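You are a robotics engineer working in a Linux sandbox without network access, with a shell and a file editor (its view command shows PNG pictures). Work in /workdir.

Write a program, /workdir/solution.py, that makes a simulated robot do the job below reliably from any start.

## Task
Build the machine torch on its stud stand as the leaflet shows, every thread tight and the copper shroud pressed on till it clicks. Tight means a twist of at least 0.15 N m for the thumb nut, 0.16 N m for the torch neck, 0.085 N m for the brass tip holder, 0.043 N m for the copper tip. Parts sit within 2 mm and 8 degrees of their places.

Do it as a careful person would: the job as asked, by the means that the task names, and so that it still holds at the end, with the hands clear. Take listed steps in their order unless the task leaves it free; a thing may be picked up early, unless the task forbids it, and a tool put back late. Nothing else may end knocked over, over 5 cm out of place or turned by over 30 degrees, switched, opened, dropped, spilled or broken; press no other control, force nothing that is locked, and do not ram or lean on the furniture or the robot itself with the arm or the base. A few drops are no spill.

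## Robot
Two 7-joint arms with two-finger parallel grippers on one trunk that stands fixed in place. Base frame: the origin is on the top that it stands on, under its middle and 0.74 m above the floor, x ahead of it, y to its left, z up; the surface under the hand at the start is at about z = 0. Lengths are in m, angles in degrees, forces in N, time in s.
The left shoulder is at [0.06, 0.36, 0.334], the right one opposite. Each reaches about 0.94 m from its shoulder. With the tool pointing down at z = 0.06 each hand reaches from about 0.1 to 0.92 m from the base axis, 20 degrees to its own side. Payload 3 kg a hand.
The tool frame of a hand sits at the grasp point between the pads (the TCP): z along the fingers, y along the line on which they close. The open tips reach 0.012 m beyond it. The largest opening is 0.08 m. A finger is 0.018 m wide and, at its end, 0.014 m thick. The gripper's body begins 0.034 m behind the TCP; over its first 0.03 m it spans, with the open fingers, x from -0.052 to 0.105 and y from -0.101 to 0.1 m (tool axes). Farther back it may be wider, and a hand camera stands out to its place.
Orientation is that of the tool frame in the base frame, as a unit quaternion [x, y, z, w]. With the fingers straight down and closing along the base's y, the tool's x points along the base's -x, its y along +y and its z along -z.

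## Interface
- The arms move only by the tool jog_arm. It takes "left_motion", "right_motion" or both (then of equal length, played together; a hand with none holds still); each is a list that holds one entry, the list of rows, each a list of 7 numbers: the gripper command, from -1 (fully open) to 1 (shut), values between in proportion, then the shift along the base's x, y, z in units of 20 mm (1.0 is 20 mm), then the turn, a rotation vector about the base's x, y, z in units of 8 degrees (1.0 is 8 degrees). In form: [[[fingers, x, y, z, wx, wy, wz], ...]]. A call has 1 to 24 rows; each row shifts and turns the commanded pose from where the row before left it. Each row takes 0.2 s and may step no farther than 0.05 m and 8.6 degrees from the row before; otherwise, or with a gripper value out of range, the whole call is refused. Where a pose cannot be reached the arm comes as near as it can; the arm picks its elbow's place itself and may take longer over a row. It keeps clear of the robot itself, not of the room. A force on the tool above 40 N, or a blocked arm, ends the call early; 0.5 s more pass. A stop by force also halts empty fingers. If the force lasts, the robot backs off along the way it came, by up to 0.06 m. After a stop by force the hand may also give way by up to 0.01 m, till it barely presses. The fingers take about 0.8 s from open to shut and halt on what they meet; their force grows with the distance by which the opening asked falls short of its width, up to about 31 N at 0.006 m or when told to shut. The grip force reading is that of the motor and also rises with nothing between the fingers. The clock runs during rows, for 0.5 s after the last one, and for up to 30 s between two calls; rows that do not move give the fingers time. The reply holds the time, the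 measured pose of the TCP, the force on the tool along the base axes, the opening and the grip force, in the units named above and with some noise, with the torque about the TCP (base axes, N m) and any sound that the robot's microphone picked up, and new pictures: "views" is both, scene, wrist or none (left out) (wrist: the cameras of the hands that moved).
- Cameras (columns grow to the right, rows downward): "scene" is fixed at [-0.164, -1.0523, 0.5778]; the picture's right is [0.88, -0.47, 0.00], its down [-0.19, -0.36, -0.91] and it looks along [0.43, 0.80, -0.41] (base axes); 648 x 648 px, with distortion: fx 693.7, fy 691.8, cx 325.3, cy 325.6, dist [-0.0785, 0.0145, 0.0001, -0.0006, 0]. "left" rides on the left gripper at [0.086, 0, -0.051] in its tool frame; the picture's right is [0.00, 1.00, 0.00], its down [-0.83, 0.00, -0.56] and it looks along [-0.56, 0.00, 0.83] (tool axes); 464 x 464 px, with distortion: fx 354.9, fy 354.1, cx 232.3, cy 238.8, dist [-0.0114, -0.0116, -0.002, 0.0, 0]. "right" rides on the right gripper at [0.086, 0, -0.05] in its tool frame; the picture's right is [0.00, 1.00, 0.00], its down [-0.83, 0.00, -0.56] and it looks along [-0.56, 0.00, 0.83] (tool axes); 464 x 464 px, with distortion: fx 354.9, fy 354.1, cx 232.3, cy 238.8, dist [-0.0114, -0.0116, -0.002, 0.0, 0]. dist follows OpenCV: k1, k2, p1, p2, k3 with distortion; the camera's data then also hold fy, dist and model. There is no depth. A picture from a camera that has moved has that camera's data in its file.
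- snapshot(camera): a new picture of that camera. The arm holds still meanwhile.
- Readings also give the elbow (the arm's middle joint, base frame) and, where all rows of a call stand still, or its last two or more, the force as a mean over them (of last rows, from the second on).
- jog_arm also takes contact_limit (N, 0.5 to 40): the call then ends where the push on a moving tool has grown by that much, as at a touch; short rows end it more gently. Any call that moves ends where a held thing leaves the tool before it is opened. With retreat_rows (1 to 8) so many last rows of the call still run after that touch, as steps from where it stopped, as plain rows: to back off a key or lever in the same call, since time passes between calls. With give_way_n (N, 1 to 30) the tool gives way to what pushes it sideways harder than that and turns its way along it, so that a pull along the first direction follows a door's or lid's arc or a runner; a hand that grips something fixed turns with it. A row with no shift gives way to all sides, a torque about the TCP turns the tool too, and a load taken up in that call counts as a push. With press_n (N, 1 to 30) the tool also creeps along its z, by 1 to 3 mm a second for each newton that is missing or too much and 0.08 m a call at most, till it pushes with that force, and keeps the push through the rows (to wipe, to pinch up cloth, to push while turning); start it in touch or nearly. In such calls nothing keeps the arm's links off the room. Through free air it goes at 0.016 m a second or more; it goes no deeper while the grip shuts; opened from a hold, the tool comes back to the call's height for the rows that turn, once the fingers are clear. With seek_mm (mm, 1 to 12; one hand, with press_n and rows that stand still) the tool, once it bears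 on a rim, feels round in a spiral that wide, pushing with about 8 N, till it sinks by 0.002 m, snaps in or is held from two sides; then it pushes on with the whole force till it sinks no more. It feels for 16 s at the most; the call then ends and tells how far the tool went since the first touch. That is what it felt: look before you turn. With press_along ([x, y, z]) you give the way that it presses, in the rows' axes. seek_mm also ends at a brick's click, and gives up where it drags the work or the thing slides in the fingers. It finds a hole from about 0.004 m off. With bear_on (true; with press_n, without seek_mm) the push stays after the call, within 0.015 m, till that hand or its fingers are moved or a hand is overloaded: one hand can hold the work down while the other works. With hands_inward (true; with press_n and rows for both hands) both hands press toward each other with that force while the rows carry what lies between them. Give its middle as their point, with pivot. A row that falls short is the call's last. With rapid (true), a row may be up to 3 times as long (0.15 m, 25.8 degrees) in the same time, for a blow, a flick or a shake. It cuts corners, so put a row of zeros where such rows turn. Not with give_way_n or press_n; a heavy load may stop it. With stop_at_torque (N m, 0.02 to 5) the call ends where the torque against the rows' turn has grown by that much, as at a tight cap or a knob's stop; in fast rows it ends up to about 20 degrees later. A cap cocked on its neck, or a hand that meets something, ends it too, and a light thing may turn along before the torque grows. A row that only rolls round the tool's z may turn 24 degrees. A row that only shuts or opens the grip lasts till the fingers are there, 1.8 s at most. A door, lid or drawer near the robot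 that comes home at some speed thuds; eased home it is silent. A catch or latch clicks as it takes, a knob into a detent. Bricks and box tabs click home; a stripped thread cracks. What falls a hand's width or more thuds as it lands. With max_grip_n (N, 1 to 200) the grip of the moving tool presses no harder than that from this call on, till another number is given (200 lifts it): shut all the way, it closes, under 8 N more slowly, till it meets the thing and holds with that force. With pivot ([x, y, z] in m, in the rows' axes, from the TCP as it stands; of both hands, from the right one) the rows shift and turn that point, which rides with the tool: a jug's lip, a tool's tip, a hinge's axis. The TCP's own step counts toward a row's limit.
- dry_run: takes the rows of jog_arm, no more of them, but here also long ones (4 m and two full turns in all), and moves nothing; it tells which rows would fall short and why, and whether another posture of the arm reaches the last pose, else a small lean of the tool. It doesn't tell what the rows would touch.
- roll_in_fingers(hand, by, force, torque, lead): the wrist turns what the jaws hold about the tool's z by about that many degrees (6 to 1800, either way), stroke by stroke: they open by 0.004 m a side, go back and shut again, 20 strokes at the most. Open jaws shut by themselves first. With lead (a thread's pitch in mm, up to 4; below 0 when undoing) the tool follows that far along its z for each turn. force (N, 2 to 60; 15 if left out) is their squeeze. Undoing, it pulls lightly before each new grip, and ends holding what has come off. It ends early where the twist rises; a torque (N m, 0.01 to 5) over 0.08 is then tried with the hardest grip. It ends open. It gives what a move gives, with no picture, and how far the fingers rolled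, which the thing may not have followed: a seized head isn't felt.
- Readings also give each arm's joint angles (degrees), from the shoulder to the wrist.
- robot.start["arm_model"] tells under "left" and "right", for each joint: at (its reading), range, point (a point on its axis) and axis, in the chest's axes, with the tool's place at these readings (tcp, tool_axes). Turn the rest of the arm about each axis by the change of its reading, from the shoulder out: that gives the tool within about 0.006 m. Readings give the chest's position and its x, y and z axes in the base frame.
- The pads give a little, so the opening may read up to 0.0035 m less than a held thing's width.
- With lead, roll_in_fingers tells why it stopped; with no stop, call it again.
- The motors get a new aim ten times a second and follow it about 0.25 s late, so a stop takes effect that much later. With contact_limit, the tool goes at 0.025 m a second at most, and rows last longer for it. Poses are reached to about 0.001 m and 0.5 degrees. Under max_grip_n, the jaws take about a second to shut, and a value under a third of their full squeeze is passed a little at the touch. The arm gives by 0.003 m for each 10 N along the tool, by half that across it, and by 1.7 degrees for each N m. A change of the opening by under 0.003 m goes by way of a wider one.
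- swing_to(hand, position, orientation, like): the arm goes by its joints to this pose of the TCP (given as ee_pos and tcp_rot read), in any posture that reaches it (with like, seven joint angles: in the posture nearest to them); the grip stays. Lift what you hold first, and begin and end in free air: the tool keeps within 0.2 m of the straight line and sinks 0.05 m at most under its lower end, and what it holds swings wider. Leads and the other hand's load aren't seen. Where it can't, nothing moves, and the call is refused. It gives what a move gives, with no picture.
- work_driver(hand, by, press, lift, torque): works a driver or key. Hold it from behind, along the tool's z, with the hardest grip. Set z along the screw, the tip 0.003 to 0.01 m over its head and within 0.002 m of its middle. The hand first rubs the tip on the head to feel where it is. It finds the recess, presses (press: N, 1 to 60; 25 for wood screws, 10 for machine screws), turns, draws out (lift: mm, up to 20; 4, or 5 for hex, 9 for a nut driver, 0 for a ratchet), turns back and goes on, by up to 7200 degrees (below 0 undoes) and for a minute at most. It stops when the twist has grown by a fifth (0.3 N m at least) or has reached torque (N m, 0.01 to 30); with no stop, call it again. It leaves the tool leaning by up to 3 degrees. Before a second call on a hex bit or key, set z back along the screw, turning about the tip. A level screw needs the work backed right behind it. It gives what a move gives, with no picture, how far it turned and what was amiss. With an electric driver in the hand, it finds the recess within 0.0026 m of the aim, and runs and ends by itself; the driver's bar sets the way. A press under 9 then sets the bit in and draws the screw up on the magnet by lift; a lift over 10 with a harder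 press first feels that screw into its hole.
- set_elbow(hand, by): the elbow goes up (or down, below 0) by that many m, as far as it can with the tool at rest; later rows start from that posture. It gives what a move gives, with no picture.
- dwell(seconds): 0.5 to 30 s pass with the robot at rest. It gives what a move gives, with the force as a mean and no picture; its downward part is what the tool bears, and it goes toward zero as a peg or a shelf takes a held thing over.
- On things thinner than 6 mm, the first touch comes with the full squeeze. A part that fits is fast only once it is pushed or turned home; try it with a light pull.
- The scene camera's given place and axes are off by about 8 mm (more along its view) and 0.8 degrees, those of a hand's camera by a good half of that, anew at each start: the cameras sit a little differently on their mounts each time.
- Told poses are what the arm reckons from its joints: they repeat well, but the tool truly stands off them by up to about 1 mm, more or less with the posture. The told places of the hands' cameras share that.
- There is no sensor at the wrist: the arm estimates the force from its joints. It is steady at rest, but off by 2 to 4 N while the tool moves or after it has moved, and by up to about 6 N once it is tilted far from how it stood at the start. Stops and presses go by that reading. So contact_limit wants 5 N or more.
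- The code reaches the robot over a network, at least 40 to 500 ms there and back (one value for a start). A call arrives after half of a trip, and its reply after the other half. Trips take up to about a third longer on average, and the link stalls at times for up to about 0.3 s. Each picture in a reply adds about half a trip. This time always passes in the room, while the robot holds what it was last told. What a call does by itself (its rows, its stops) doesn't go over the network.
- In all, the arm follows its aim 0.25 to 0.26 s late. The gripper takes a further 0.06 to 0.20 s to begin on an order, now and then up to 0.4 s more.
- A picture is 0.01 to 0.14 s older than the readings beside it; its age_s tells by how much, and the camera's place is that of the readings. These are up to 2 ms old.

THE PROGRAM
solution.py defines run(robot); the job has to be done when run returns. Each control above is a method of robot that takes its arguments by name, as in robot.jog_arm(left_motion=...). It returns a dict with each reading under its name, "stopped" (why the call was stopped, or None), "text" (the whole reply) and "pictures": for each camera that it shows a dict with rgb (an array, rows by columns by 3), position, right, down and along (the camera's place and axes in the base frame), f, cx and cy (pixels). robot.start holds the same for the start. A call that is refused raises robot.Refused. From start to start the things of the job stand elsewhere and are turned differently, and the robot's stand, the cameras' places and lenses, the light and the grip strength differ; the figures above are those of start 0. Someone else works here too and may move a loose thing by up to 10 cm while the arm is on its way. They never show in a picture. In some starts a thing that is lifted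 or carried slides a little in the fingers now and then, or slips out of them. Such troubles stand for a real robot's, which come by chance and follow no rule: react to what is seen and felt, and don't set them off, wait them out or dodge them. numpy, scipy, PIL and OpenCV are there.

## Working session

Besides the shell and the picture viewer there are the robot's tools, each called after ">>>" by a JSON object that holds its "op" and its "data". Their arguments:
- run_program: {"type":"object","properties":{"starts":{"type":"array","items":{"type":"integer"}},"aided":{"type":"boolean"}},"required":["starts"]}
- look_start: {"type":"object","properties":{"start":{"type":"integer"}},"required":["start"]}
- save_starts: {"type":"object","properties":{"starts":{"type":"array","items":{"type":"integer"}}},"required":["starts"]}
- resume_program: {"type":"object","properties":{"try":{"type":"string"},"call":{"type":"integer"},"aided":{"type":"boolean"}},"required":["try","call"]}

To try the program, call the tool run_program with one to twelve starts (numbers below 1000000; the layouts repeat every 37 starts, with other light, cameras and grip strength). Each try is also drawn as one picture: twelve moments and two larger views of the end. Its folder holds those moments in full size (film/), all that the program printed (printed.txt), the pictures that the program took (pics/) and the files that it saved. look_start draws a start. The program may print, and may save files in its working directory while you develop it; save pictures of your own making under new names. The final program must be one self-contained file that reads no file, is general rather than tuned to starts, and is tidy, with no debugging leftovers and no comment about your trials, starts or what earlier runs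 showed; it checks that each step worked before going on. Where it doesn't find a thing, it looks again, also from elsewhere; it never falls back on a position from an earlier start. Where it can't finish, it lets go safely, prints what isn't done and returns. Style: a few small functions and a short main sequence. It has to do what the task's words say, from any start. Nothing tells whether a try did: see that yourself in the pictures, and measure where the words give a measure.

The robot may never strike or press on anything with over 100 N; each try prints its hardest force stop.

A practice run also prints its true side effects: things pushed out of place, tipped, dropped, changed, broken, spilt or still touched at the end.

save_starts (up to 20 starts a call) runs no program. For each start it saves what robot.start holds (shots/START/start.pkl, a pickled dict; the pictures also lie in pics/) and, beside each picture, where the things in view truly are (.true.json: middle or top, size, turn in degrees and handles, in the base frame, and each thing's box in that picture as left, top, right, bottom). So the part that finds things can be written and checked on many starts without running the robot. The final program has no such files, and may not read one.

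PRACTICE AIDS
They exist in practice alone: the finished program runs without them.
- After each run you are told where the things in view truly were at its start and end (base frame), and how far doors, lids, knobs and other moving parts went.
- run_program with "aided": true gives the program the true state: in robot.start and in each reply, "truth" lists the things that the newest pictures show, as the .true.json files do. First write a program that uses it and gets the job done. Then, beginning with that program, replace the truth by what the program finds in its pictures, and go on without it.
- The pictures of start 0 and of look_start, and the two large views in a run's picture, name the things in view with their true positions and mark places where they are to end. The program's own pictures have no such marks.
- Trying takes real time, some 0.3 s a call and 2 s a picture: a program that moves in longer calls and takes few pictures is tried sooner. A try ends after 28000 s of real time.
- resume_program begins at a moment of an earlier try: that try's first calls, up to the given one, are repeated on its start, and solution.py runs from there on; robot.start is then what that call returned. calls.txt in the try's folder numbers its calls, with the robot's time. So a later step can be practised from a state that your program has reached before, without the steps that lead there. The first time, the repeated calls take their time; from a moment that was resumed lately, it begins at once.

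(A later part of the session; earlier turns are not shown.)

```bash
cd /workdir && cat src/g_work.py
```

```text
# ------------------------------------------------------------------ handling

STILL = [[1, 0, 0, 0, 0, 0, 0]] * 2   # rows in which a hand that holds something stands still
FIRM = 31                             # N


@dataclass
class Place:
    """Where a part is to go: its seats, how far above them it begins to go on and ends, and the thing under them."""
    seats: np.ndarray
    entry: float
    base: Thing


def squeeze(kind):
    return FIRM if kind in PLATES + LONG_PARTS else 16 if kind == "insulator ring" else 25


def close_in(arm, tool):
    """Takes the open fingers the last bit of their way, and eases off if their tips touch down a little early."""
    arm.reach(backed(tool, 0.012), contact_limit=10)
    arm.slide(tool, contact_limit=8)
    short = (tool - arm.T)[:3, 3] @ tool[:3, 2]
    if apart(arm.T, tool)[0] > 3.5 * MM:
        raise Mishap(f"the {arm.side} hand is held up")
    if short > 1.5 * MM:
        arm.slide(backed(tool, short + 0.3 * MM))


def home_in(arm, thing, hold, others):
    """From the standoff, measures the part on the way in, and brings the open fingers round it."""
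    level = angle(thing.axis, UP) % 90 < 0.1 or angle(thing.axis, UP) % 90 > 89.9
    spread = (1.5, 1.5, 1) + (0.001 if level else 1.5,) * 2 + (3,)
    known = replace(thing)
    arm.reach(backed(thing.T @ hold, STANDOFF))
    views = look_across(arm)
    for back in (STANDOFF, 0.03):
        if back < STANDOFF:
            arm.reach(backed(thing.T @ hold, back))
        views.append(look(arm))
        seen = track(known, views, spread, others)
        note('   home_in', round(seen.score, 2), round(rate(seen, views[-1:], others, TRUST), 2), ((seen.middle - known.middle) * 1000).round(1), turn_of(seen.T[:3, :3] @ known.T[:3, :3].T).round(1), off_truth(arm.cell, seen))
        if not in_sight(seen, views[-1], others):
            raise Mishap(f"the {thing.kind} is not where it was")
        thing.T = seen.T
    close_in(arm, thing.T @ hold)


def grip(arm, thing, width):
    """Shuts the fingers on the part, which is the arm's load from then on."""
    arm.set_fingers(0, max_grip_n=squeeze(thing.kind))
    if not width - 3.5 * MM < arm.gap < width + 2.5 * MM:
        arm.set_fingers(opening_for(thing.kind))
        raise Mishap(f"the fingers did not shut on the {thing.kind}")
    arm.load, arm.up = Thing(thing.kind, inv(arm.T) @ thing.T), arm.T[2, :3]
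    arm.load.T[1, 3] -= arm.load.middle[1]


def check_grip(arm, view, pushed=False):
    """Measures how the load sits in the fingers. It slides up or down; that it has turned needs a push or clear signs."""
    known, pads = arm.carried[0], arm.T @ pose([0, 0, 6 * MM])
    ups = [arm.T[2, :3]] + [arm.up] * (angle(arm.up, arm.T[2, :3]) > 20)
    slides = [(0.05 + 3 * abs(x), 0.5, 0.05 + 3 * abs(z)) for x, _, z in ups]
    slides += [tuple(np.max(slides, 0))] * (len(ups) > 1)
    yaw, others = 0.001 if known.shape.round else 0.5, arm.cell.around(known)
    slid = max((track(known, [view], (*slide, 0.05, 0.1, yaw), others, pads) for slide in slides), key=lambda seen: seen.score)
    turned = track(known, [view], (*np.add(slides[-1], [0.5, 0, 0.5]), 0.5, 8, yaw), others, pads)
    seen = turned if turned.score > slid.score * (1.15 if pushed else 1.4) else slid
    note('   check_grip', round(slid.score, 2), round(turned.score, 2), ((slid.middle - known.middle) @ pads[:3, :3] * 1000).round(1), ((turned.middle - known.middle) @ pads[:3, :3] * 1000).round(1), (turn_of(turned.T[:3, :3] @ known.T[:3, :3].T) @ pads[:3, :3]).round(1)[1], 'TURNED' * (seen is turned), off_truth(arm.cell, seen))
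    if not in_sight(seen, view, others):
        raise Mishap(f"the {known.kind} has shifted in the fingers")
    if seen is slid and np.abs((seen.middle - known.middle) @ pads[:3, [0, 2]]).max() < 1.5 * MM:
        seen = fit(known, [view], (0.03, 0.4, 0.03, 0.05, 0.1, yaw), others, pads)
    arm.load.T, arm.up = inv(arm.T) @ seen.T, ups[0]


def lift(arm):
    """Raises the load till it is clear of what it stood on or between."""
    cell, held = arm.cell, arm.carried[0]
    rises = np.arange(0.015, 0.13, 0.005)
    gaps = cell.distance(apply(held.T, held.shape.skin) + rises[:, None, None] * UP).min(1)
    arm.slide(shifted(arm.T, rises[np.argmax(gaps > 0.012)] * UP), speed=0.4)
    arm.back_off(0.03)
    view = look(arm)
    check_grip(arm, view)
    arm.load.T = inv(arm.T) @ right_way_round(arm.carried[0], [view], cell.around(arm.carried[0]), doubt=1.3).T


def let_go(arm):
    """Opens the fingers and draws the hand back. Gives the part that it held."""
    thing, arm.load = arm.carried[0], None
    arm.set_fingers(opening_for(thing.kind))
    arm.back_off(0.015, speed=0.3)
    arm.back_off(0.045)
    return thing


def pick(cell, thing, plan):
    _, arm, posture, thing.T, hold = plan
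    note('PICK', thing.kind, arm.side, round(plan[0], 1), hold["pitch"], (hold["T"][:3, 3] * 1000).round(1), round(float(tilt_of(thing.T @ hold["T"]))))
    arm.other.make_room(thing.middle)
    arm.set_fingers(opening_for(thing.kind))
    if not arm.travel(posture):
        raise Mishap(f"the hand finds no way to the {thing.kind}")
    home_in(arm, thing, hold["T"], cell.around(thing))
    grip(arm, thing, hold["width"])
    cell.things.remove(thing)
    lift(arm)
    return arm


def hand_over(giver, seats):
    """Passes the load to the other hand, which takes it so that it can go on the seats."""
    taker, kind = giver.other, giver.load.kind
    taker.set_fingers(opening_for(kind))
    for giver_q, taker_q, giver.load.T, hold in islice(plan_handover(giver, seats), 6):
        note('HANDOVER', giver_q.round(), taker_q.round(), hold["pitch"], (hold["T"][:3, 3] * 1000).round(1))
        taker.make_room(giver.chain.forward(giver_q)[0][0, :3, 3])
        if giver.travel(giver_q) and taker.travel(taker_q):
            break
    else:
        raise Mishap(f"the hands find no way to pass the {kind} on")
    check_grip(giver, look(giver))
    thing = giver.carried[0]
    home_in(taker, thing, hold["T"], [])
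    grip(taker, thing, hold["width"])
    let_go(giver)
    taker.back_off(0.03)
    giver.make_room(seats[0, :3, 3])
    check_grip(taker, look(taker))
    return taker


def as_seen(cell, base, views):
    """The small move that takes a thing from where it is known to be to where these views show it."""
    found = track(base, views, (1.2, 1.2, 0.8, 0.001, 0.001, 0.001 if base.shape.round else 0.5), cell.around(base))
    note('   as seen', len(views), round(found.score, 2), ((found.middle - base.middle) * 1000).round(1), turn_of(found.T[:3, :3] @ base.T[:3, :3].T).round(2))
    return found.T @ inv(base.T) if found.score > FAINT / 2 else pose()


def aim(arm, place, seat):
    """Brings the load over the seat, measuring both by the camera. Gives the seat as this hand sees it."""
    cell, kind = arm.cell, arm.load.kind
    high = clear_height(cell, seat, kind)
    arm.slide(lookout(seat @ inv(arm.load.T), high))
    views = look_across(arm)
    for heights in ([high, place.entry + 0.006], [place.entry + 0.003]):
        views.append(look(arm))
        check_grip(arm, views[-1])
        seen = as_seen(cell, place.base, views) @ seat
        tool = seen @ inv(arm.load.T)
        if cell.hand_gap(np.array([tool, backed(tool, 0.06)]), arm.gap).min() < -5 * MM:
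            raise Mishap(f"the hand has no room for the {kind} as it sits in the fingers")
        for height in heights:
            (arm.slide if height == high else arm.reach)(shifted(tool, height * UP))
    return seen


def sink(arm, seat, force):
    """Lowers the load to the seat, slowly at the end, till it meets something."""
    for height, speed in ((5 * MM, 0.08), (-2.5 * MM, 0.035)):
        drop = arm.carried[0].T[2, 3] - seat[2, 3] - height
        if drop > MM and arm.slide(shifted(arm.aim, -drop * UP), speed, contact_limit=force)["stopped"]:
            break


def lower(arm, seat, entry):
    """Lowers the load into or over what it goes on; if it meets a rim, feels for the hole. Tells whether it is down."""
    def height():
        return 0 if arm.cell.clicked else arm.carried[0].T[2, 3] - seat[2, 3]

    enough, arm.cell.clicked = np.clip(entry / 2, 1.7 * MM, 3.2 * MM), False
    sink(arm, seat, 6)
    note('   lower', round(height() * 1000, 1), 'of', round(entry * 1000, 1), ((arm.carried[0].T[:2, 3] - seat[:2, 3]) * 1000).round(1))
    if height() > enough and "out of reach" in arm.cell.readings["text"]:
        raise Mishap(f"the {arm.side} arm does not reach down to the {arm.load.kind}'s place")
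    for _ in range(2):
        if height() > enough:
            arm.jog(STILL, press_n=8, seek_mm=3, press_along=[0, 0, -1])
            check_grip(arm, look(arm), pushed=True)
            note('   sought', round(height() * 1000, 1), ((arm.carried[0].T[:2, 3] - seat[:2, 3]) * 1000).round(1))
            if angle(arm.carried[0].axis, seat[:3, 2]) > 6 and not arm.cell.clicked:
                return False
        if enough < height() < entry - 3 * MM:
            sink(arm, seat, 12)
            note('   lower', round(height() * 1000, 1))
    return height() < enough


def put(arm, place):
    """Brings the load onto its place, by way of the other hand if need be. Gives the arm that holds it, and the seat."""
    def ways():
        return ways_to_put(arm, arm.load, place.seats) or ways_to_put(arm, arm.load, place.seats, short=2 * MM)

    if not ways():
        arm = hand_over(arm, place.seats)
    arm.other.make_room(place.seats[0, :3, 3])
    seat = next((seat for posture, seat in ways() if arm.travel(posture)), None)
    if seat is None:
        raise Mishap(f"the hand finds no way to set the {arm.load.kind} down")
    note('PUT', arm.load.kind, arm.side, arm.q.round())
    for _ in range(3):
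        seen = aim(arm, place, seat)
        if lower(arm, seen, place.entry):
            return arm, seen
        rise = clear_height(arm.cell, seat, arm.load.kind) + seat[2, 3] - arm.carried[0].T[2, 3]
        arm.slide(shifted(arm.T, rise * UP), speed=0.3)
    raise Mishap(f"the {arm.load.kind} does not go on")


def blockers(cell, thing, seats):
    """The loose parts that keep this one from going to the seats, and else a plan to pick it."""
    found = in_the_way(cell, thing, -MM) + ([] if seats is None else in_the_way(cell, Thing(thing.kind, seats[0]), 4 * MM))
    found = [other for other in found if other is not thing]
    plan = None if found else plan_pick(cell, thing, seats, [thing])
    if found or plan:
        return found, plan
    places = np.array([thing.middle] + ([] if seats is None else [seats[0, :3, 3]]))
    near = sorted((other for other in cell.loose if other is not thing),
                  key=lambda other: other.distance(places, 0.2).min() - other.box[1][2] / 2)
    count = next((n for n in (1, 2, 4) if plan_pick(cell, thing, seats, [thing] + near[:n])), 0)
    return near[:count][::-1], None


def stroke(arm, thing, tool, shift):
    """Comes down behind the part, pushes it along and rises again."""
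    arm.reach(shifted(tool, 0.03 * unit(arm.T[:3, 3] - tool[:3, 3])), contact_limit=12)
    arm.reach(tool, speed=0.1, contact_limit=10)
    thing.T = shifted(thing.T, shift - RAKE_GAP * unit(shift))
    arm.slide(shifted(arm.aim, shift), speed=0.1, contact_limit=12)
    arm.slide(shifted(arm.aim, -2 * MM * unit(shift)))
    arm.slide(shifted(arm.aim, 0.05 * UP), speed=0.3)


def shove(cell, thing):
    """Pushes a part out of a nook with shut fingers. Tells whether it could."""
    plan = plan_shove(cell, thing)
    if plan is None:
        return False
    arm, posture, tool, shift = plan
    note('RAKE', 'shove', thing.kind, arm.side, (shift * 1000).round(), tool[:3, 0].round(2))
    arm.other.make_room(thing.middle)
    arm.set_fingers(0, max_grip_n=10)
    if not arm.travel(posture):
        raise Mishap(f"the hand finds no way behind the {thing.kind}")
    stroke(arm, thing, tool, shift)
    return True


def rake(cell, thing, waiting):
    """Draws a part away from the robot's base, where no hand can go, with the torch neck. Tells whether it could."""
    neck = next((other for other in cell.loose if other.kind == RAKE and other not in (*waiting, thing)), None)
    rakes, ideal = plan_rakes(cell, thing) if neck else [], Thing(RAKE, inv(pose([0, 0, 0.066], DOWN)))
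    seats = next((stroke[0] for stroke in rakes if any(way_to_rake(arm, ideal, [stroke]) for arm in cell.arms)), None)
    if seats is None:
        return False
    arm = fetch(cell, neck, seats, (*waiting, thing))
    way = way_to_rake(arm, arm.load, rakes)
    if way is None:
        arm = hand_over(arm, seats)
        way = way_to_rake(arm, arm.load, rakes)
    arm.other.make_room(thing.middle)
    if way is None or not arm.travel(way[0]):
        raise Mishap(f"the hand finds no way behind the {thing.kind}")
    _, seat, shift = way
    note('RAKE', thing.kind, arm.side, arm.q.round(), (shift * 1000).round(), round(angle(seat[:3, 2], UP)), round(float(tilt_of(arm.T))))
    check_grip(arm, look(arm))
    stroke(arm, thing, seat @ inv(arm.load.T), shift)
    check_grip(arm, look(arm), pushed=True)
    put_away(arm)
    return True


def dislodge(cell, thing, waiting):
    """Moves a part that cannot be taken up as it should be to a better spot. Gives it as it lies then."""
    plan = plan_pick(cell, thing, None, [thing])
    if not plan and cell.elbow_room(thing.middle) < 0.15 and rake(cell, thing, waiting):
        return thing
    plan = plan or plan_pick(cell, thing, None, [thing], scant=True)
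    if plan:
        return put_away(pick(cell, thing, plan))
    if shove(cell, thing) or rake(cell, thing, waiting):
        return thing
    raise Mishap(f"the hands have no room for the {thing.kind}")


def fetch(cell, thing, seats=None, waiting=()):
    """Takes the part up for the seats, after setting aside what is in its way. Gives the arm that holds it."""
    for _ in range(6):
        inspect(cell, thing)
        found, plan = blockers(cell, thing, seats)
        if plan:
            return pick(cell, thing, plan)
        found = [other for other in found if other not in waiting]
        note('ASIDE', (found + [thing])[0].kind, (found + [thing])[0].middle.round(3))
        if found:
            put_away(fetch(cell, found[0], None, (*waiting, thing)))
        else:
            thing = dislodge(cell, thing, waiting)
    raise Mishap(f"the {thing.kind} is shut in")


def lay_down(arm, seat):
    """Lowers the load till it bears on something. If that is well above the seat, it rises again and tells so."""
    start = arm.T
    arm.slide(shifted(seat, 0.012 * UP) @ inv(arm.load.T), speed=0.5, contact_limit=8)
    if arm.carried[0].T[2, 3] > seat[2, 3] + 0.025:
        arm.slide(start)
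        return False
    sink(arm, seat, 6)
    return True


def put_away(arm):
    """Sets the load down on a free spot, level if the hand can do that. Gives it as it lies there."""
    cell, kind = arm.cell, arm.load.kind
    hanging = Thing(kind, pose(arm.T[:3, 3], DOWN) @ arm.load.T)
    for resting in (levelled(hanging), hanging):
        tips = apply(resting.T @ inv(arm.load.T), [[-0.009, 0, 0.012], [0.009, 0, 0.012]])
        for seats in free_seats(cell, resting, min(resting.box[0][2], tips[:, 2].min() - 2 * MM)):
            arm.other.make_room(seats[0, :3, 3])
            for posture, seat in ways_to_put(arm, arm.load, seats, count=2):
                if arm.travel(posture) and lay_down(arm, seat):
                    cell.things.append(replace(let_go(arm), score=LIKELY))
                    return cell.things[-1]
    raise Mishap(f"the {arm.side} hand finds no place to lay the {kind} down")


def uncover(cell):
    """Sets aside the loose parts that lean, since they may lie on another, and looks where they were."""
    for thing in cell.loose:
        if thing in cell.things and thing.kind in PLATES + LONG_PARTS and angle(thing.axis, levelled(thing).axis) > 5:
            spot = thing.middle * [1, 1, 0]
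            put_away(fetch(cell, thing))
            refresh(cell, views_round(cell, spot, 0.22, 3))


def find(cell, kind):
    """A loose part of that kind. If none is known, it is looked for: where one went missing, everywhere, under others."""
    searches = [lambda: refresh(cell, views_round(cell, cell.last_seen, 0.3, 3))] * (cell.last_seen is not None)
    searches += [lambda: refresh(cell, survey(cell, 0.08)), lambda: uncover(cell),
                 lambda: refresh(cell, survey(cell, -0.04)), lambda: refresh(cell, survey(cell))]
    while not (found := [thing for thing in cell.loose if thing.kind == kind]):
        if not searches:
            raise Failed(f"no {kind} is in sight")
        searches.pop(0)()
    return max(found, key=lambda thing: thing.score)
```

```bash
cd /workdir && cat src/f_plan.py
```

```text
# ------------------------------------------------------------------ planning

DOWN = np.diag([-1.0, 1, -1])   # the axes of a tool that points down
STANDOFF = 0.075                # from here a hand goes straight to a part
RAKE, RAKE_GAP = "torch neck", 0.005   # the part that draws others out of corners, and how far behind them it begins
HOLD = np.dtype([("T", float, (4, 4)), ("width", float), ("pitch", float), ("cost", float)])   # T: the tool in the part's frame


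def opening_for(kind):
    return SHAPES[kind].width + 9 * MM


def backed(tools, by):
    return tools @ pose([0, 0, -by])


def tilt_of(tools):
    return np.degrees(np.arccos(np.clip(-tools[..., 2, 2], -1, 1)))


def band_holds(shape, band, scant):
    """The ways to hold a part by one of its solids; if scant, also those by the very tips of the fingers."""
    step = MM * (1 if scant else max(1, round((band.z1 - band.z0) / MM / 8)))
    asides = [0, -14, 14, -30, 30] if band.a else range(-8, 9, 2) if scant else [0, -5, 5] if band.r0 < 6 * MM else [0, -4, 4]
    heights = np.arange(band.z0 - (3 + 4 * scant) * MM, band.z1 + (4 + 4 * scant) * MM, step)
    pitch, x, z = grid(np.arange(-170, 181, 10), np.array(asides) * MM, heights).T
    T = backed(pose(np.column_stack([x, 0 * x, z]), turn(Y, pitch) @ DOWN), 4 * MM)
    line = np.arange(band.z0 + 0.25 * MM, band.z1, 0.5 * MM)
    on_pad = (line[:, None] * UP + (np.clip(x, -band.a, band.a)[:, None] * X - T[:, :3, 3])[:, None]) @ T[:, :3, :3]
    inside = np.minimum(9 * MM - np.abs(on_pad[..., 0]), 10 * MM - np.abs(on_pad[..., 2] - 2 * MM))
    touch = np.clip(inside / (3 * MM), 0, 1)
    length = touch.sum(1) / 2   # mm of the band that lie well on the pads
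    lever = np.hypot(touch @ line / np.maximum(touch.sum(1), 1) - shape.height / 2, x * (band.a > 0))
    width = 2 * (band.b + band.r0)
    cost = np.maximum(0, 12 - length) / 6 + lever / 0.04 + 2 * (1 - width / shape.width) + np.abs(x) * 100 * (band.a == 0)
    hand = gripper_balls(width)
    T = pose(R=turn(UP, 90 * (band.a < shape.solids[0].a))) @ T   # a spigot on a plate is taken lengthwise
    P = apply(T, hand[:, :3])
    margins = np.where(hand[:, 3] > 0.01, 4 * MM, -0.5 * MM)
    clear = (shape.distance(P) - hand[:, 3] > margins).all(1) & (length > (1 if scant else 3.5))
    for wider in (solid for solid in shape.solids if solid.b + solid.r0 > band.b + band.r0 + MM):
        clear &= (wider.distance(P) - hand[:, 3]).min(1) > 1.5 * MM
    return np.array(list(zip(T, [width] * len(T), pitch, cost)), HOLD)[clear]


@lru_cache(maxsize=None)
def holds(kind, scant=False):
    shape = SHAPES[kind]
    bands = [s for s in shape.solids if s.r0 == s.r1 > 4 * MM and s.x == 0 and (scant or s.a == shape.solids[0].a)]
    return np.sort(np.concatenate([band_holds(shape, band, scant) for band in bands]), order="cost")


def symmetries(kind):
    """The turns about its middle that leave a part as it is."""
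    shape = SHAPES[kind]
    yaws = turn(UP, np.arange(0, 360, 180 if kind in PLATES else 15 if shape.round else 60))
    R = np.concatenate([yaws, yaws @ turn(X, 180)]) if kind in TWO_ENDED else yaws
    return pose(shape.middle, R) @ pose(-shape.middle)


def hand_room(cell, tools, opening, skip):
    """What speaks against the open hand going to each of the tool poses; infinite where it has no room."""
    cost = np.zeros(len(tools))
    for back, least, weight in ((0, 0.4, 0.1), (7, 1, 0.25), (18, 1.5, 0.1), (35, 2, 0.05), (55, 2, 0.05)):
        left = np.flatnonzero(np.isfinite(cost))
        if len(left):
            gap = cell.hand_gap(backed(tools[left], back * MM), opening, skip, 6 * MM) / MM
            cost[left] += np.where(gap < least, np.inf, weight * (6 - gap))
    return cost


def reachable(cell, arms, tools, starts, costs, opening, skip, most=4000):
    """Those tool poses that have room and are in reach, the best first: (cost, index, arm, posture at its start)."""
    order = np.argsort(costs)[:min(np.isfinite(costs).sum(), most)]
    pool = []
    for some in np.split(order, [n for n in (100, 300, 700, *range(1500, most, 1250)) if n < len(order)]):
        room = hand_room(cell, tools[some], opening, skip)
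        ceiling = costs[some].max(initial=0) + 3
        some, room = some[np.isfinite(room)], room[np.isfinite(room)]
        for arm in arms if len(some) else ():
            index, Q, effort = arm.ways_in(tools[some], starts[some], opening)
            effort = effort + 2 * cell.whim(2)[cell.arms.index(arm)]
            pool += zip(costs[some[index]] + room[index] + effort, some[index], [arm] * len(Q), Q)
        pool.sort(key=lambda way: way[0])
        while pool and pool[0][0] < ceiling:
            yield pool.pop(0)
    yield from pool


def awkwardness(tools):
    """What speaks against setting a part down with the tool at these slants."""
    tilt = tilt_of(tools)
    return np.where(tilt > 100, np.inf, np.minimum(tilt / 12, 2 + tilt / 90))


def placing_holds(cell, kind, options, seats, skip):
    """Those holds by which the part can be set down on one of the seats, with that in their cost."""
    tools = (seats[::1 + len(seats) // 13, None] @ options["T"]).reshape(-1, 4, 4)
    cost = awkwardness(tools)
    cost[cost < np.inf] += hand_room(cell, tools[cost < np.inf], opening_for(kind), skip)
    options = options.copy()
    options["cost"] += cost.reshape(-1, max(len(options), 1)).min(0, initial=np.inf)
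    return np.sort(options[np.isfinite(options["cost"])], order="cost")


def taking_holds(cell, kind, seats, skip=()):
    """The best few holds of each pitch for a hand that takes the part over to set it on one of the seats."""
    options = placing_holds(cell, kind, holds(kind)[tilt_of(seats[0] @ holds(kind)["T"]) < 35], seats, skip)
    rank = np.array([(options["pitch"][:i] == pitch).sum() for i, pitch in enumerate(options["pitch"])])
    return options[np.argsort(rank + 0.1 * options["cost"])[:40]]


def clear_height(cell, seat, kind):
    """How far above the seat a part is clear of the things round it."""
    near = [thing for thing in cell.things if thing.distance(seat[None, :3, 3], 0.2)[0] < SHAPES[kind].radius + 0.05]
    bottom = Thing(kind, seat).box[0][2]
    return max([0] + [thing.box[1][2] - bottom for thing in near if thing.kind in PARTS + FIXTURES]) + 0.022


def lookout(tools, height):
    """Where a tool waits, over its place, so that its camera sees the place."""
    return shifted(tools, height * UP - 0.05 * np.sin(np.radians(tilt_of(tools)))[..., None] ** 2 * tools[..., :3, 2])


def ways_to_put(arm, load, seats, skip=(), count=5, short=0.0):
    """Ways to bring a part that is held like the load to the seats, or that much short of them: (first posture, seat)."""
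    tools = shifted(seats @ inv(load.T), short * UP)
    starts = lookout(tools, clear_height(arm.cell, seats[0], load.kind) - 5 * short)
    ways = reachable(arm.cell, [arm], tools, starts, awkwardness(tools) + arm.cell.whim(len(tools)), opening_for(load.kind), skip)
    return [(posture, seats[k]) for _, k, _, posture in islice(ways, count)]


def hands_gap(giver, giver_opening, takers, taker_opening):
    """The gap between one hand and another, for each pose of the other."""
    a, b = (gripper_balls(opening).astype(np.float32) for opening in (giver_opening, taker_opening))
    return ball_gap(apply((inv(giver) @ takers).astype(np.float32), b[:, :3]), b[:, 3], a[:, :3], a[:, 3])


def partners(kind, giver, options):
    """Those holds (with T in the part's frame) by which one hand can take the part from another, and their turns."""
    opening, S = opening_for(kind), symmetries(kind)
    turns, index = np.repeat(S, len(options), 0), np.tile(np.arange(len(options)), len(S))
    takers = options[index]
    for giver_back, taker_back in ((0, 0), (0, 10), (10, 0), (0, 25), (25, 0), (0, 50)):
        gap = hands_gap(backed(giver, giver_back * MM), opening, backed(turns @ takers["T"], taker_back * MM), opening)
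        takers["cost"] += np.maximum(0, 6 * MM - gap) * 100
        takers, turns = takers[gap > 1.5 * MM], turns[gap > 1.5 * MM]
        if not len(takers):
            break
    order = np.argsort(takers["cost"])
    return takers[order], turns[order]


def plan_pick(cell, thing, seats, skip, scant=False):
    """The best way to take up the part, for the seats if any: (cost, arm, posture, the part's pose turned to suit, hold)."""
    kind, poses = thing.kind, thing.T @ symmetries(thing.kind)
    options = holds(kind, scant)
    options = options[(tilt_of(poses[:, None] @ options["T"]) < 50).any(0)]
    direct, takers = options, options[:0]
    if seats is not None:
        direct, takers = placing_holds(cell, kind, options, seats, skip), taking_holds(cell, kind, seats, skip)
        options["cost"] += takers["cost"].min(initial=np.inf) + 6
        options = np.concatenate([direct, options])

    @lru_cache(maxsize=None)
    def sequel(arm, h):
        """What speaks against the rest of the way, with that arm and hold."""
        if h >= len(direct):
            return 0 if len(partners(kind, options["T"][h], takers)[0]) else np.inf
        if seats is None:
            return 0
        ways = ways_to_put(arm, Thing(kind, inv(options["T"][h])), seats, skip, 1)
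        return arm.strain(ways[0][0]) if ways else np.inf

    tools = (poses[:, None] @ options["T"]).reshape(-1, 4, 4)
    costs = np.tile(options["cost"], len(poses)) + (tilt_of(tools) / 30) ** 2 + cell.whim(len(tools))
    costs[(tilt_of(tools) > 50) | (apply(tools, [[-0.009, 0, 0.012], [0.009, 0, 0.012]])[..., 2].min(1) < 0)] = np.inf
    starts, most, best = backed(tools, STANDOFF), 80000 if scant else 4000, None
    for cost, k, arm, posture in reachable(cell, cell.arms, tools, starts, costs, opening_for(kind), skip, most):
        s, h = divmod(k, len(options))
        if cost + sequel(arm, h) < (best[0] if best else np.inf):
            best = cost + sequel(arm, h), arm, posture, poses[s], options[h]
        if best and best[0] < cost + 0.8 or sequel.cache_info().currsize > (40 if best else 100):
            break
    return best


def meetings(giver, between, count=150):
    """Poses of the giving tool, all over the space between the arms, with the taking tool at between from it."""
    rng, toward = np.random.default_rng(0), unit(giver.other.foot - giver.foot)
    spread = angle(UP, between[:3, 2])
    points = rng.uniform([0.24, -0.14, 0.16], [0.42, 0.14, 0.34], (count, 3))
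    normal = unit(np.cross(UP, between[:3, 2]) + 1e-6 * X)
    own = np.column_stack([np.cross(normal, UP), normal, UP])
    R = (turn(UP, rng.uniform(-50, 50, count)) @ turn(toward, rng.uniform(-25, 25, count))
         @ turn(np.cross(toward, UP), spread * rng.uniform(0.4, 0.9, count)) @ frame(0 * UP, -UP, -toward)[:3, :3] @ own.T)
    return pose(points, R)


def plan_handover(giver, seats):
    """Ways for the other hand to take the load, the best first: (postures of giver and taker, the load turned, hold)."""
    cell, taker, kind = giver.cell, giver.other, giver.load.kind
    options, turns = partners(kind, inv(giver.load.T), taking_holds(cell, kind, seats))
    ways = []
    for hold, load in list(zip(options, giver.load.T @ turns))[:12]:
        between = load @ hold["T"]
        tools = meetings(giver, between, 60)
        index, QA = giver.chain.postures(tools)
        if not len(QA):
            continue
        (away, keep), resting = giver.follow(QA, backed(tools[index], 0.06), 2), taker.rest(tools[0, :3, 3])
        keep &= (giver.margin(QA, resting) > 0) & (giver.margin(away[:, -1], resting) > -0.005)
        index, QA = index[keep], QA[keep]
        for i, QB, effort in zip(*taker.ways_in(tools @ between, backed(tools @ between, STANDOFF), opening_for(kind))):
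            for qa in QA[index == i]:
                cost = hold["cost"] + effort + giver.effort(qa[None])[0] + tools[i, 2, 3] * 6 + tilt_of(tools[i] @ between) / 40
                ways.append((cost, qa, QB, load, hold))
        if len(ways) > 100:
            break
    for _, qa, qb, load, hold in sorted(ways, key=lambda way: way[0])[:60]:
        if taker.margin(qb, qa)[0] > 0:
            yield qa, qb, load, hold


def in_the_way(cell, thing, margin):
    """The loose parts that come nearer than the margin to the thing on its way up."""
    P = apply(thing.T, thing.shape.skin) + np.array([3, 7, 13, 22, 35])[:, None, None] * MM * UP
    return [other for other in cell.loose if other is not thing and other.distance(P).min() < margin]


def plan_rakes(cell, thing):
    """Strokes by which the torch neck draws the part away from the robot, the best first: (the neck's seats, shift)."""
    spot, corners = thing.middle * [1, 1, 0], apply(thing.T, thing.shape.corners)
    top, others, plans = corners[:, 2].max(), [other for other in cell.things if other is not thing], []
    outward = max(range(0, 360, 5), key=lambda bearing: cell.elbow_room(spot + 0.02 * heading(bearing)))
    for aside, length, lean, toward in grid(np.arange(-75, 76, 15), [0.02, 0.03, 0.045, 0.06, 0.08], [25, 35], [-35, 0, 35]):
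        way, R = heading(outward + aside), turn(heading(outward + toward + 90), lean)
        body = np.vstack([SHAPES[RAKE].corners, SHAPES[RAKE].skin[::3]]) @ R.T
        start = spot - 8 * MM * R[:, 2] * [1, 1, 0] + (3 * MM - body[:, 2].min()) * UP
        front = ((start + body)[start[2] + body[:, 2] < top + 2 * MM] @ way).max()
        start, shift = start + ((corners @ way).min() - RAKE_GAP - front) * way, (length + RAKE_GAP) * way
        swept = start + body + np.array([0.03 * UP, 0 * UP, shift / 2, shift])[:, None]
        path = spot + 8 * MM * UP + np.linspace(0, length + max(0, top - thing.shape.width), 5)[:, None] * way   # it may fall over
        room = min(other.distance(path).min() for other in others) - thing.shape.width / 2
        gain = cell.freedom(spot + length * way) - cell.freedom(spot)
        if gain > 0.7 and room > 0.002 and cell.distance(swept, [thing]).min() > 2.5 * MM:
            cost = length * 25 - gain + max(0, 0.025 - room) * 150 + abs(toward) / 100
            plans.append((cost, pose(start, R) @ symmetries(RAKE), shift))
    return [plans[k][1:] for k in np.argsort([plan[0] for plan in plans] + cell.whim(len(plans)) / 2)[:60]]


def can_stroke(arm, posture, tool, shift):
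    """Whether the arm gets from the posture straight to the tool pose and on by the shift."""
    down, reached = arm.follow(posture, tool[None])
    along, drawn = arm.follow(down[:, -1], shifted(tool, shift)[None])
    trail = np.vstack([down[0], along[0]])
    return reached[0] and drawn[0] and arm.robot_gap(trail, 0.03, arm.other.rest(tool[:3, 3])).min() > GUARD + 5 * MM


def way_to_rake(arm, load, rakes):
    """The first of the strokes that the arm can make with such a load: (first posture, seat, shift), or None."""
    return next(((posture, seat, shift) for seats, shift in rakes for posture, seat in ways_to_put(arm, load, seats, count=3)
                 if can_stroke(arm, posture, seat @ inv(load.T), shift)), None)


def plan_shove(cell, thing):
    """A stroke by which shut fingers push the part out of a nook: (arm, first posture, tool pose, shift), or None."""
    corners, others = apply(thing.T, thing.shape.corners), [other for other in cell.things if other is not thing]
    tips, strokes = gripper_balls(0)[gripper_balls(0)[:, 2] > 0], []
    for bearing, length in grid(np.arange(0, 360, 5), [0.03, 0.055, 0.08]):
        way = heading(bearing)
        path = corners + np.linspace(0, length, 9)[:, None, None] * way + 3 * MM * UP
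        gaps = np.min([other.distance(path, 0.03).min(1) for other in others], axis=0)
        gain = (gaps[-1] - gaps[0]) * 200 + cell.freedom(thing.middle + length * way) - cell.freedom(thing.middle)
        if gaps.min() > min(gaps[0], 0) - MM and gaps[-1] > 6 * MM and gain > 1.2:
            for yaw, lean, aside in grid([0, 90, 180, 270], [-25, -12, 0, 12, 25], np.array([-4, 0, 4]) * MM):
                R = turn(way, lean) @ turn(UP, bearing + yaw) @ DOWN
                front, low = ((tips[:, :3] @ (along @ R) + tips[:, 3]).max() for along in (way, -UP))
                spot = thing.middle + aside * heading(bearing + 90) - way * (((thing.middle - corners) @ way).max() + front + RAKE_GAP)
                cost = length * 25 - gain + front * 200 + abs(lean) / 25 + abs(aside) * 200
                strokes.append((cost, pose([*spot[:2], max(corners[:, 2].min(), 0) + low + 2.5 * MM], R), (length + RAKE_GAP) * way))
    if not strokes:
        return None
    costs, tools, shifts = map(np.array, zip(*strokes))
    for share in (0.5, 0.25, 0.75, 1):
        left = np.flatnonzero(np.isfinite(costs))
        for some in np.split(left, range(500, len(left), 500)) if len(left) else ():
            costs[some[cell.hand_gap(shifted(tools[some], share * shifts[some]), 0, [thing], 2 * MM) < MM]] = np.inf
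    for _, k, arm, posture in reachable(cell, cell.arms, tools, backed(tools, STANDOFF), costs + cell.whim(len(costs)), 0, ()):
        if can_stroke(arm, posture, tools[k], shifts[k]):
            return arm, posture, tools[k], shifts[k]
    return None


def free_seats(cell, thing, bottom):
    """For a few spots on the table or a board, well clear of everything, the poses of the part with its bottom there."""
    radius = np.linalg.norm((apply(thing.T, thing.shape.corners) - thing.middle)[:, :2], axis=1).max()
    ys = [other.T[1, 3] for other in cell.things]
    xs, ys = np.arange(0.08, 0.58, 0.004), np.arange(min(ys + [-0.44]), max(ys + [0.44]), 0.004)
    points = grid(xs, ys, np.array([6, 16, 24, 36, 50]) * MM).reshape(len(xs), len(ys), 5, 3)
    filled = cell.distance(points, [thing], 0.004) < 0.002
    on_board = filled[..., 0] & (cell.distance(points[..., 0, :], [t for t in cell.things if "board" not in t.kind]) < -0.002)
    room = np.array([cv2.distanceTransform(np.pad(mask & ~filled[..., 1:].any(-1), 1).astype(np.uint8), cv2.DIST_L2, 5)[1:-1, 1:-1]
                     for mask in (~filled[..., 0], on_board)]) * 0.004 - radius
    level = points[..., 0, :] * [1, 1, 0]
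    cost = np.linalg.norm(level - thing.middle, axis=-1) * 3 + np.maximum(0, 0.035 - room) * 150
    for point, reach, weight in [(cell.built[0].T[:3, 3], 0.14 + radius, 100)] + [(arm.foot, 0.3, 30) for arm in cell.arms]:
        cost += np.maximum(0, reach - np.linalg.norm(level - point, axis=-1)) * weight
    cost += np.maximum(0, level[..., 0] - 0.44) * 50 + np.maximum(0, 0.25 - level[..., 0]) * 15
    cost += np.where(room < 4 * MM, np.inf, 0) + cell.whim(cost.size).reshape(cost.shape)
    for _ in range(6):
        floor, i, j = np.unravel_index(cost.argmin(), cost.shape)
        if np.isfinite(cost[floor, i, j]):
            spot = level[i, j] + (floor * 12 * MM - bottom) * UP
            yield pose(spot, turn(UP, np.arange(0, 360, 30))) @ shifted(thing.T, -thing.middle * [1, 1, 0])
        cost[:, np.linalg.norm(level - level[i, j], axis=-1) < 0.06] = np.inf
```

```bash
cd /workdir && grep -av "^#" runs/031_start138/log.txt | cut -c1-220 | head -90
```

```text
CHECKPOINT clear_the_stand  cpu=46 95
  THING leaflet 0.0 [597.1 -17.6  92.5] 120 <38 9 -41 t120/0>
  THING robot's foot 0.0 [ 59.9 360.2  50. ] 0 
  THING robot's foot 0.0 [  60.1 -359.8   50. ] 0 
  THING stand 0.95 [240.  -30.   42.6] 0 
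  THING neck board 0.91 [ 300.5 -275.4   10.3] 0 
  THING plate board 0.63 [292.3 219.   12.2] 0 
  THING insulating plate 0.78 [210.1 164.9  23.3] 0 <0 -0 0 t0/0>
  THING spring housing 0.77 [308.1 312.1  25.9] 12 <0 0 -0 t12/12>
  THING neck plate 0.37 [300.7  19.8  18.5] 0 <1 1 -2 t0/34>
  THING copper shroud 0.73 [ 141.2 -195.4   29.2] 0 <0 -0 0 t0/0>
  THING torch neck 0.66 [ 229.5 -229.5   53.5] 0 <-1 -0 -1 t0/0>
  THING thumb nut 0.77 [ 350.9 -295.4   18.3] 0 <-0 -0 -2 t0/0>
  THING copper tip 0.74 [231.7  54.3  22.6] 0 <-0 -1 -0 t0/0>
  THING insulator ring 0.69 [354.4 -83.6   5.3] 0 <0 0 0 t0/0>
  THING brass tip holder 0.68 [ 268.5 -210.5   23.4] 0 <0 -0 -1 t0/0>
  THING die spring 0.61 [148.9 277.6  12.1] 0 <-0 -0 0 t0/0>
  THING die spring 0.59 [143.  174.4  12.1] 0 <-0 -1 0 t0/0>
  THING gas diffuser 0.58 [185.9 -24.2  10. ] 0 <-0 -0 0 t0/0>
  THING die spring 0.52 [452.6 226.6  12.9] 2 <-0 1 1 t2/0>
  THING die spring 0.51 [193.8 399.8  14.4] 2 <-0 -0 2 t2/0>
  THING thumb nut 0.46 [ 233.6 -172.4    7.2] 0 <-0 -0 -1 t0/0>
ASIDE die spring [0.149 0.278 0.012]
   refresh die spring True 0.64 [148.4 277.9  11.9] [-0.5  0.3 -0.2] 0 <-1 -0 -0 t0/0>
ASIDE die spring [0.148 0.278 0.012]
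   refresh torch neck True 0.74 [ 229.7 -229.8   53.7] [ 0.2 -0.3  0.2] 0 <-0 -1 -1 t0/0>
   refresh copper shroud False 0.73 [ 140.9 -195.4   28.8] [-0.2  0.1 -0.4] 0 <-0 -0 -0 t0/0>
   refresh brass tip holder False 0.78 [ 268.6 -210.7   23.4] [ 0.1 -0.2  0. ] 0 <1 -1 -1 t0/0>
   refresh thumb nut False 0.49 [ 233.7 -172.2    7.1] [ 0.1  0.2 -0.1] 0 <-0 -0 -1 t0/0>
PICK torch neck left 4.9 20.0 [ 1.4  0.  70.2] 20
   home_in 0.78 0.72 [-0.3  0.   0.1] [-0.   0.  -0.1] <-1 -1 -1 t0/0>
   home_in 0.78 0.8 [-0.3  0.1  0.5] [ 0.  -0.  -0.2] <-1 -1 -1 t0/0>
   check_grip 0.49 0.51 [ 0.5  0.8 14. ] [ 0.4  0.8 14. ] -0.3  <1 -3 10 t0/1>
RAKE die spring left [ 38.  -1.   4. 159.  -3.  78.  -2.] [ -0. -65.   0.] 35 55
   check_grip 0.07 0.1 [ 1.  -0.2  1.5] [-0.2 -1.2  0.4] -3.1  <-16 16 20 t35/0>
MISHAP the torch neck has shifted in the fingers
MISHAP the torch neck slipped out of the fingers
ASIDE die spring [0.148 0.278 0.012]
   refresh die spring True 0.58 [148.4 278.1   9.5] [-0.1  0.2 -2.4] 1 <-1 0 -3 t1/0>
ASIDE die spring [0.148 0.278 0.009]
MISHAP the hands have no room for the die spring
ASIDE die spring [0.148 0.278 0.009]
   refresh die spring True 0.62 [148.5 277.9  11.9] [ 0.1 -0.2  2.4] 0 <-0 -0 -0 t0/0>
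ASIDE die spring [0.149 0.278 0.012]
MISHAP the hands have no room for the die spring
ASIDE die spring [0.149 0.278 0.012]
   refresh die spring True 0.53 [148.4 277.8  11.7] [-0.1 -0.1 -0.1] 0 <-1 -0 -0 t0/0>
ASIDE die spring [0.148 0.278 0.012]
MISHAP the hands have no room for the die spring
ASIDE die spring [0.148 0.278 0.012]
   refresh die spring True 0.59 [148.5 277.9  11.8] [0.1 0.2 0. ] 0 <-1 -0 -0 t0/0>
ASIDE die spring [0.148 0.278 0.012]
MISHAP the hands have no room for the die spring
ASIDE die spring [0.148 0.278 0.012]
   refresh die spring True 0.61 [148.6 277.7  11.8] [ 0.1 -0.3 -0. ] 0 <-0 -0 -0 t0/0>
ASIDE die spring [0.149 0.278 0.012]
MISHAP the hands have no room for the die spring
ASIDE die spring [0.149 0.278 0.012]
   refresh die spring True 0.66 [148.6 277.9  11.7] [-0.   0.2 -0.1] 0 <-0 -0 -0 t0/0>
ASIDE die spring [0.149 0.278 0.012]
MISHAP the hands have no room for the die spring
ASIDE die spring [0.149 0.278 0.012]
   refresh die spring True 0.62 [148.3 277.9  11.7] [-0.3 -0.  -0. ] 0 <-1 -0 -0 t0/0>
ASIDE die spring [0.148 0.278 0.012]
MISHAP the hands have no room for the die spring
ASIDE die spring [0.148 0.278 0.012]
   refresh die spring True 0.48 [148.4 277.7  11.6] [ 0.1 -0.2 -0. ] 0 <-1 -0 -0 t0/0>
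ASIDE die spring [0.148 0.278 0.012]
MISHAP the hands have no room for the die spring
ASIDE die spring [0.148 0.278 0.012]
   refresh die spring True 0.64 [148.4 277.9  11.6] [-0.   0.2 -0.1] 0 <-1 -0 -0 t0/0>
ASIDE die spring [0.148 0.278 0.012]
MISHAP the hands have no room for the die spring
ASIDE die spring [0.148 0.278 0.012]
   refresh die spring True 0.56 [148.5 278.1  11.4] [ 0.1  0.2 -0.1] 0 <-1 0 -1 t0/0>
ASIDE die spring [0.148 0.278 0.011]
MISHAP the hands have no room for the die spring
END cpu=354
```

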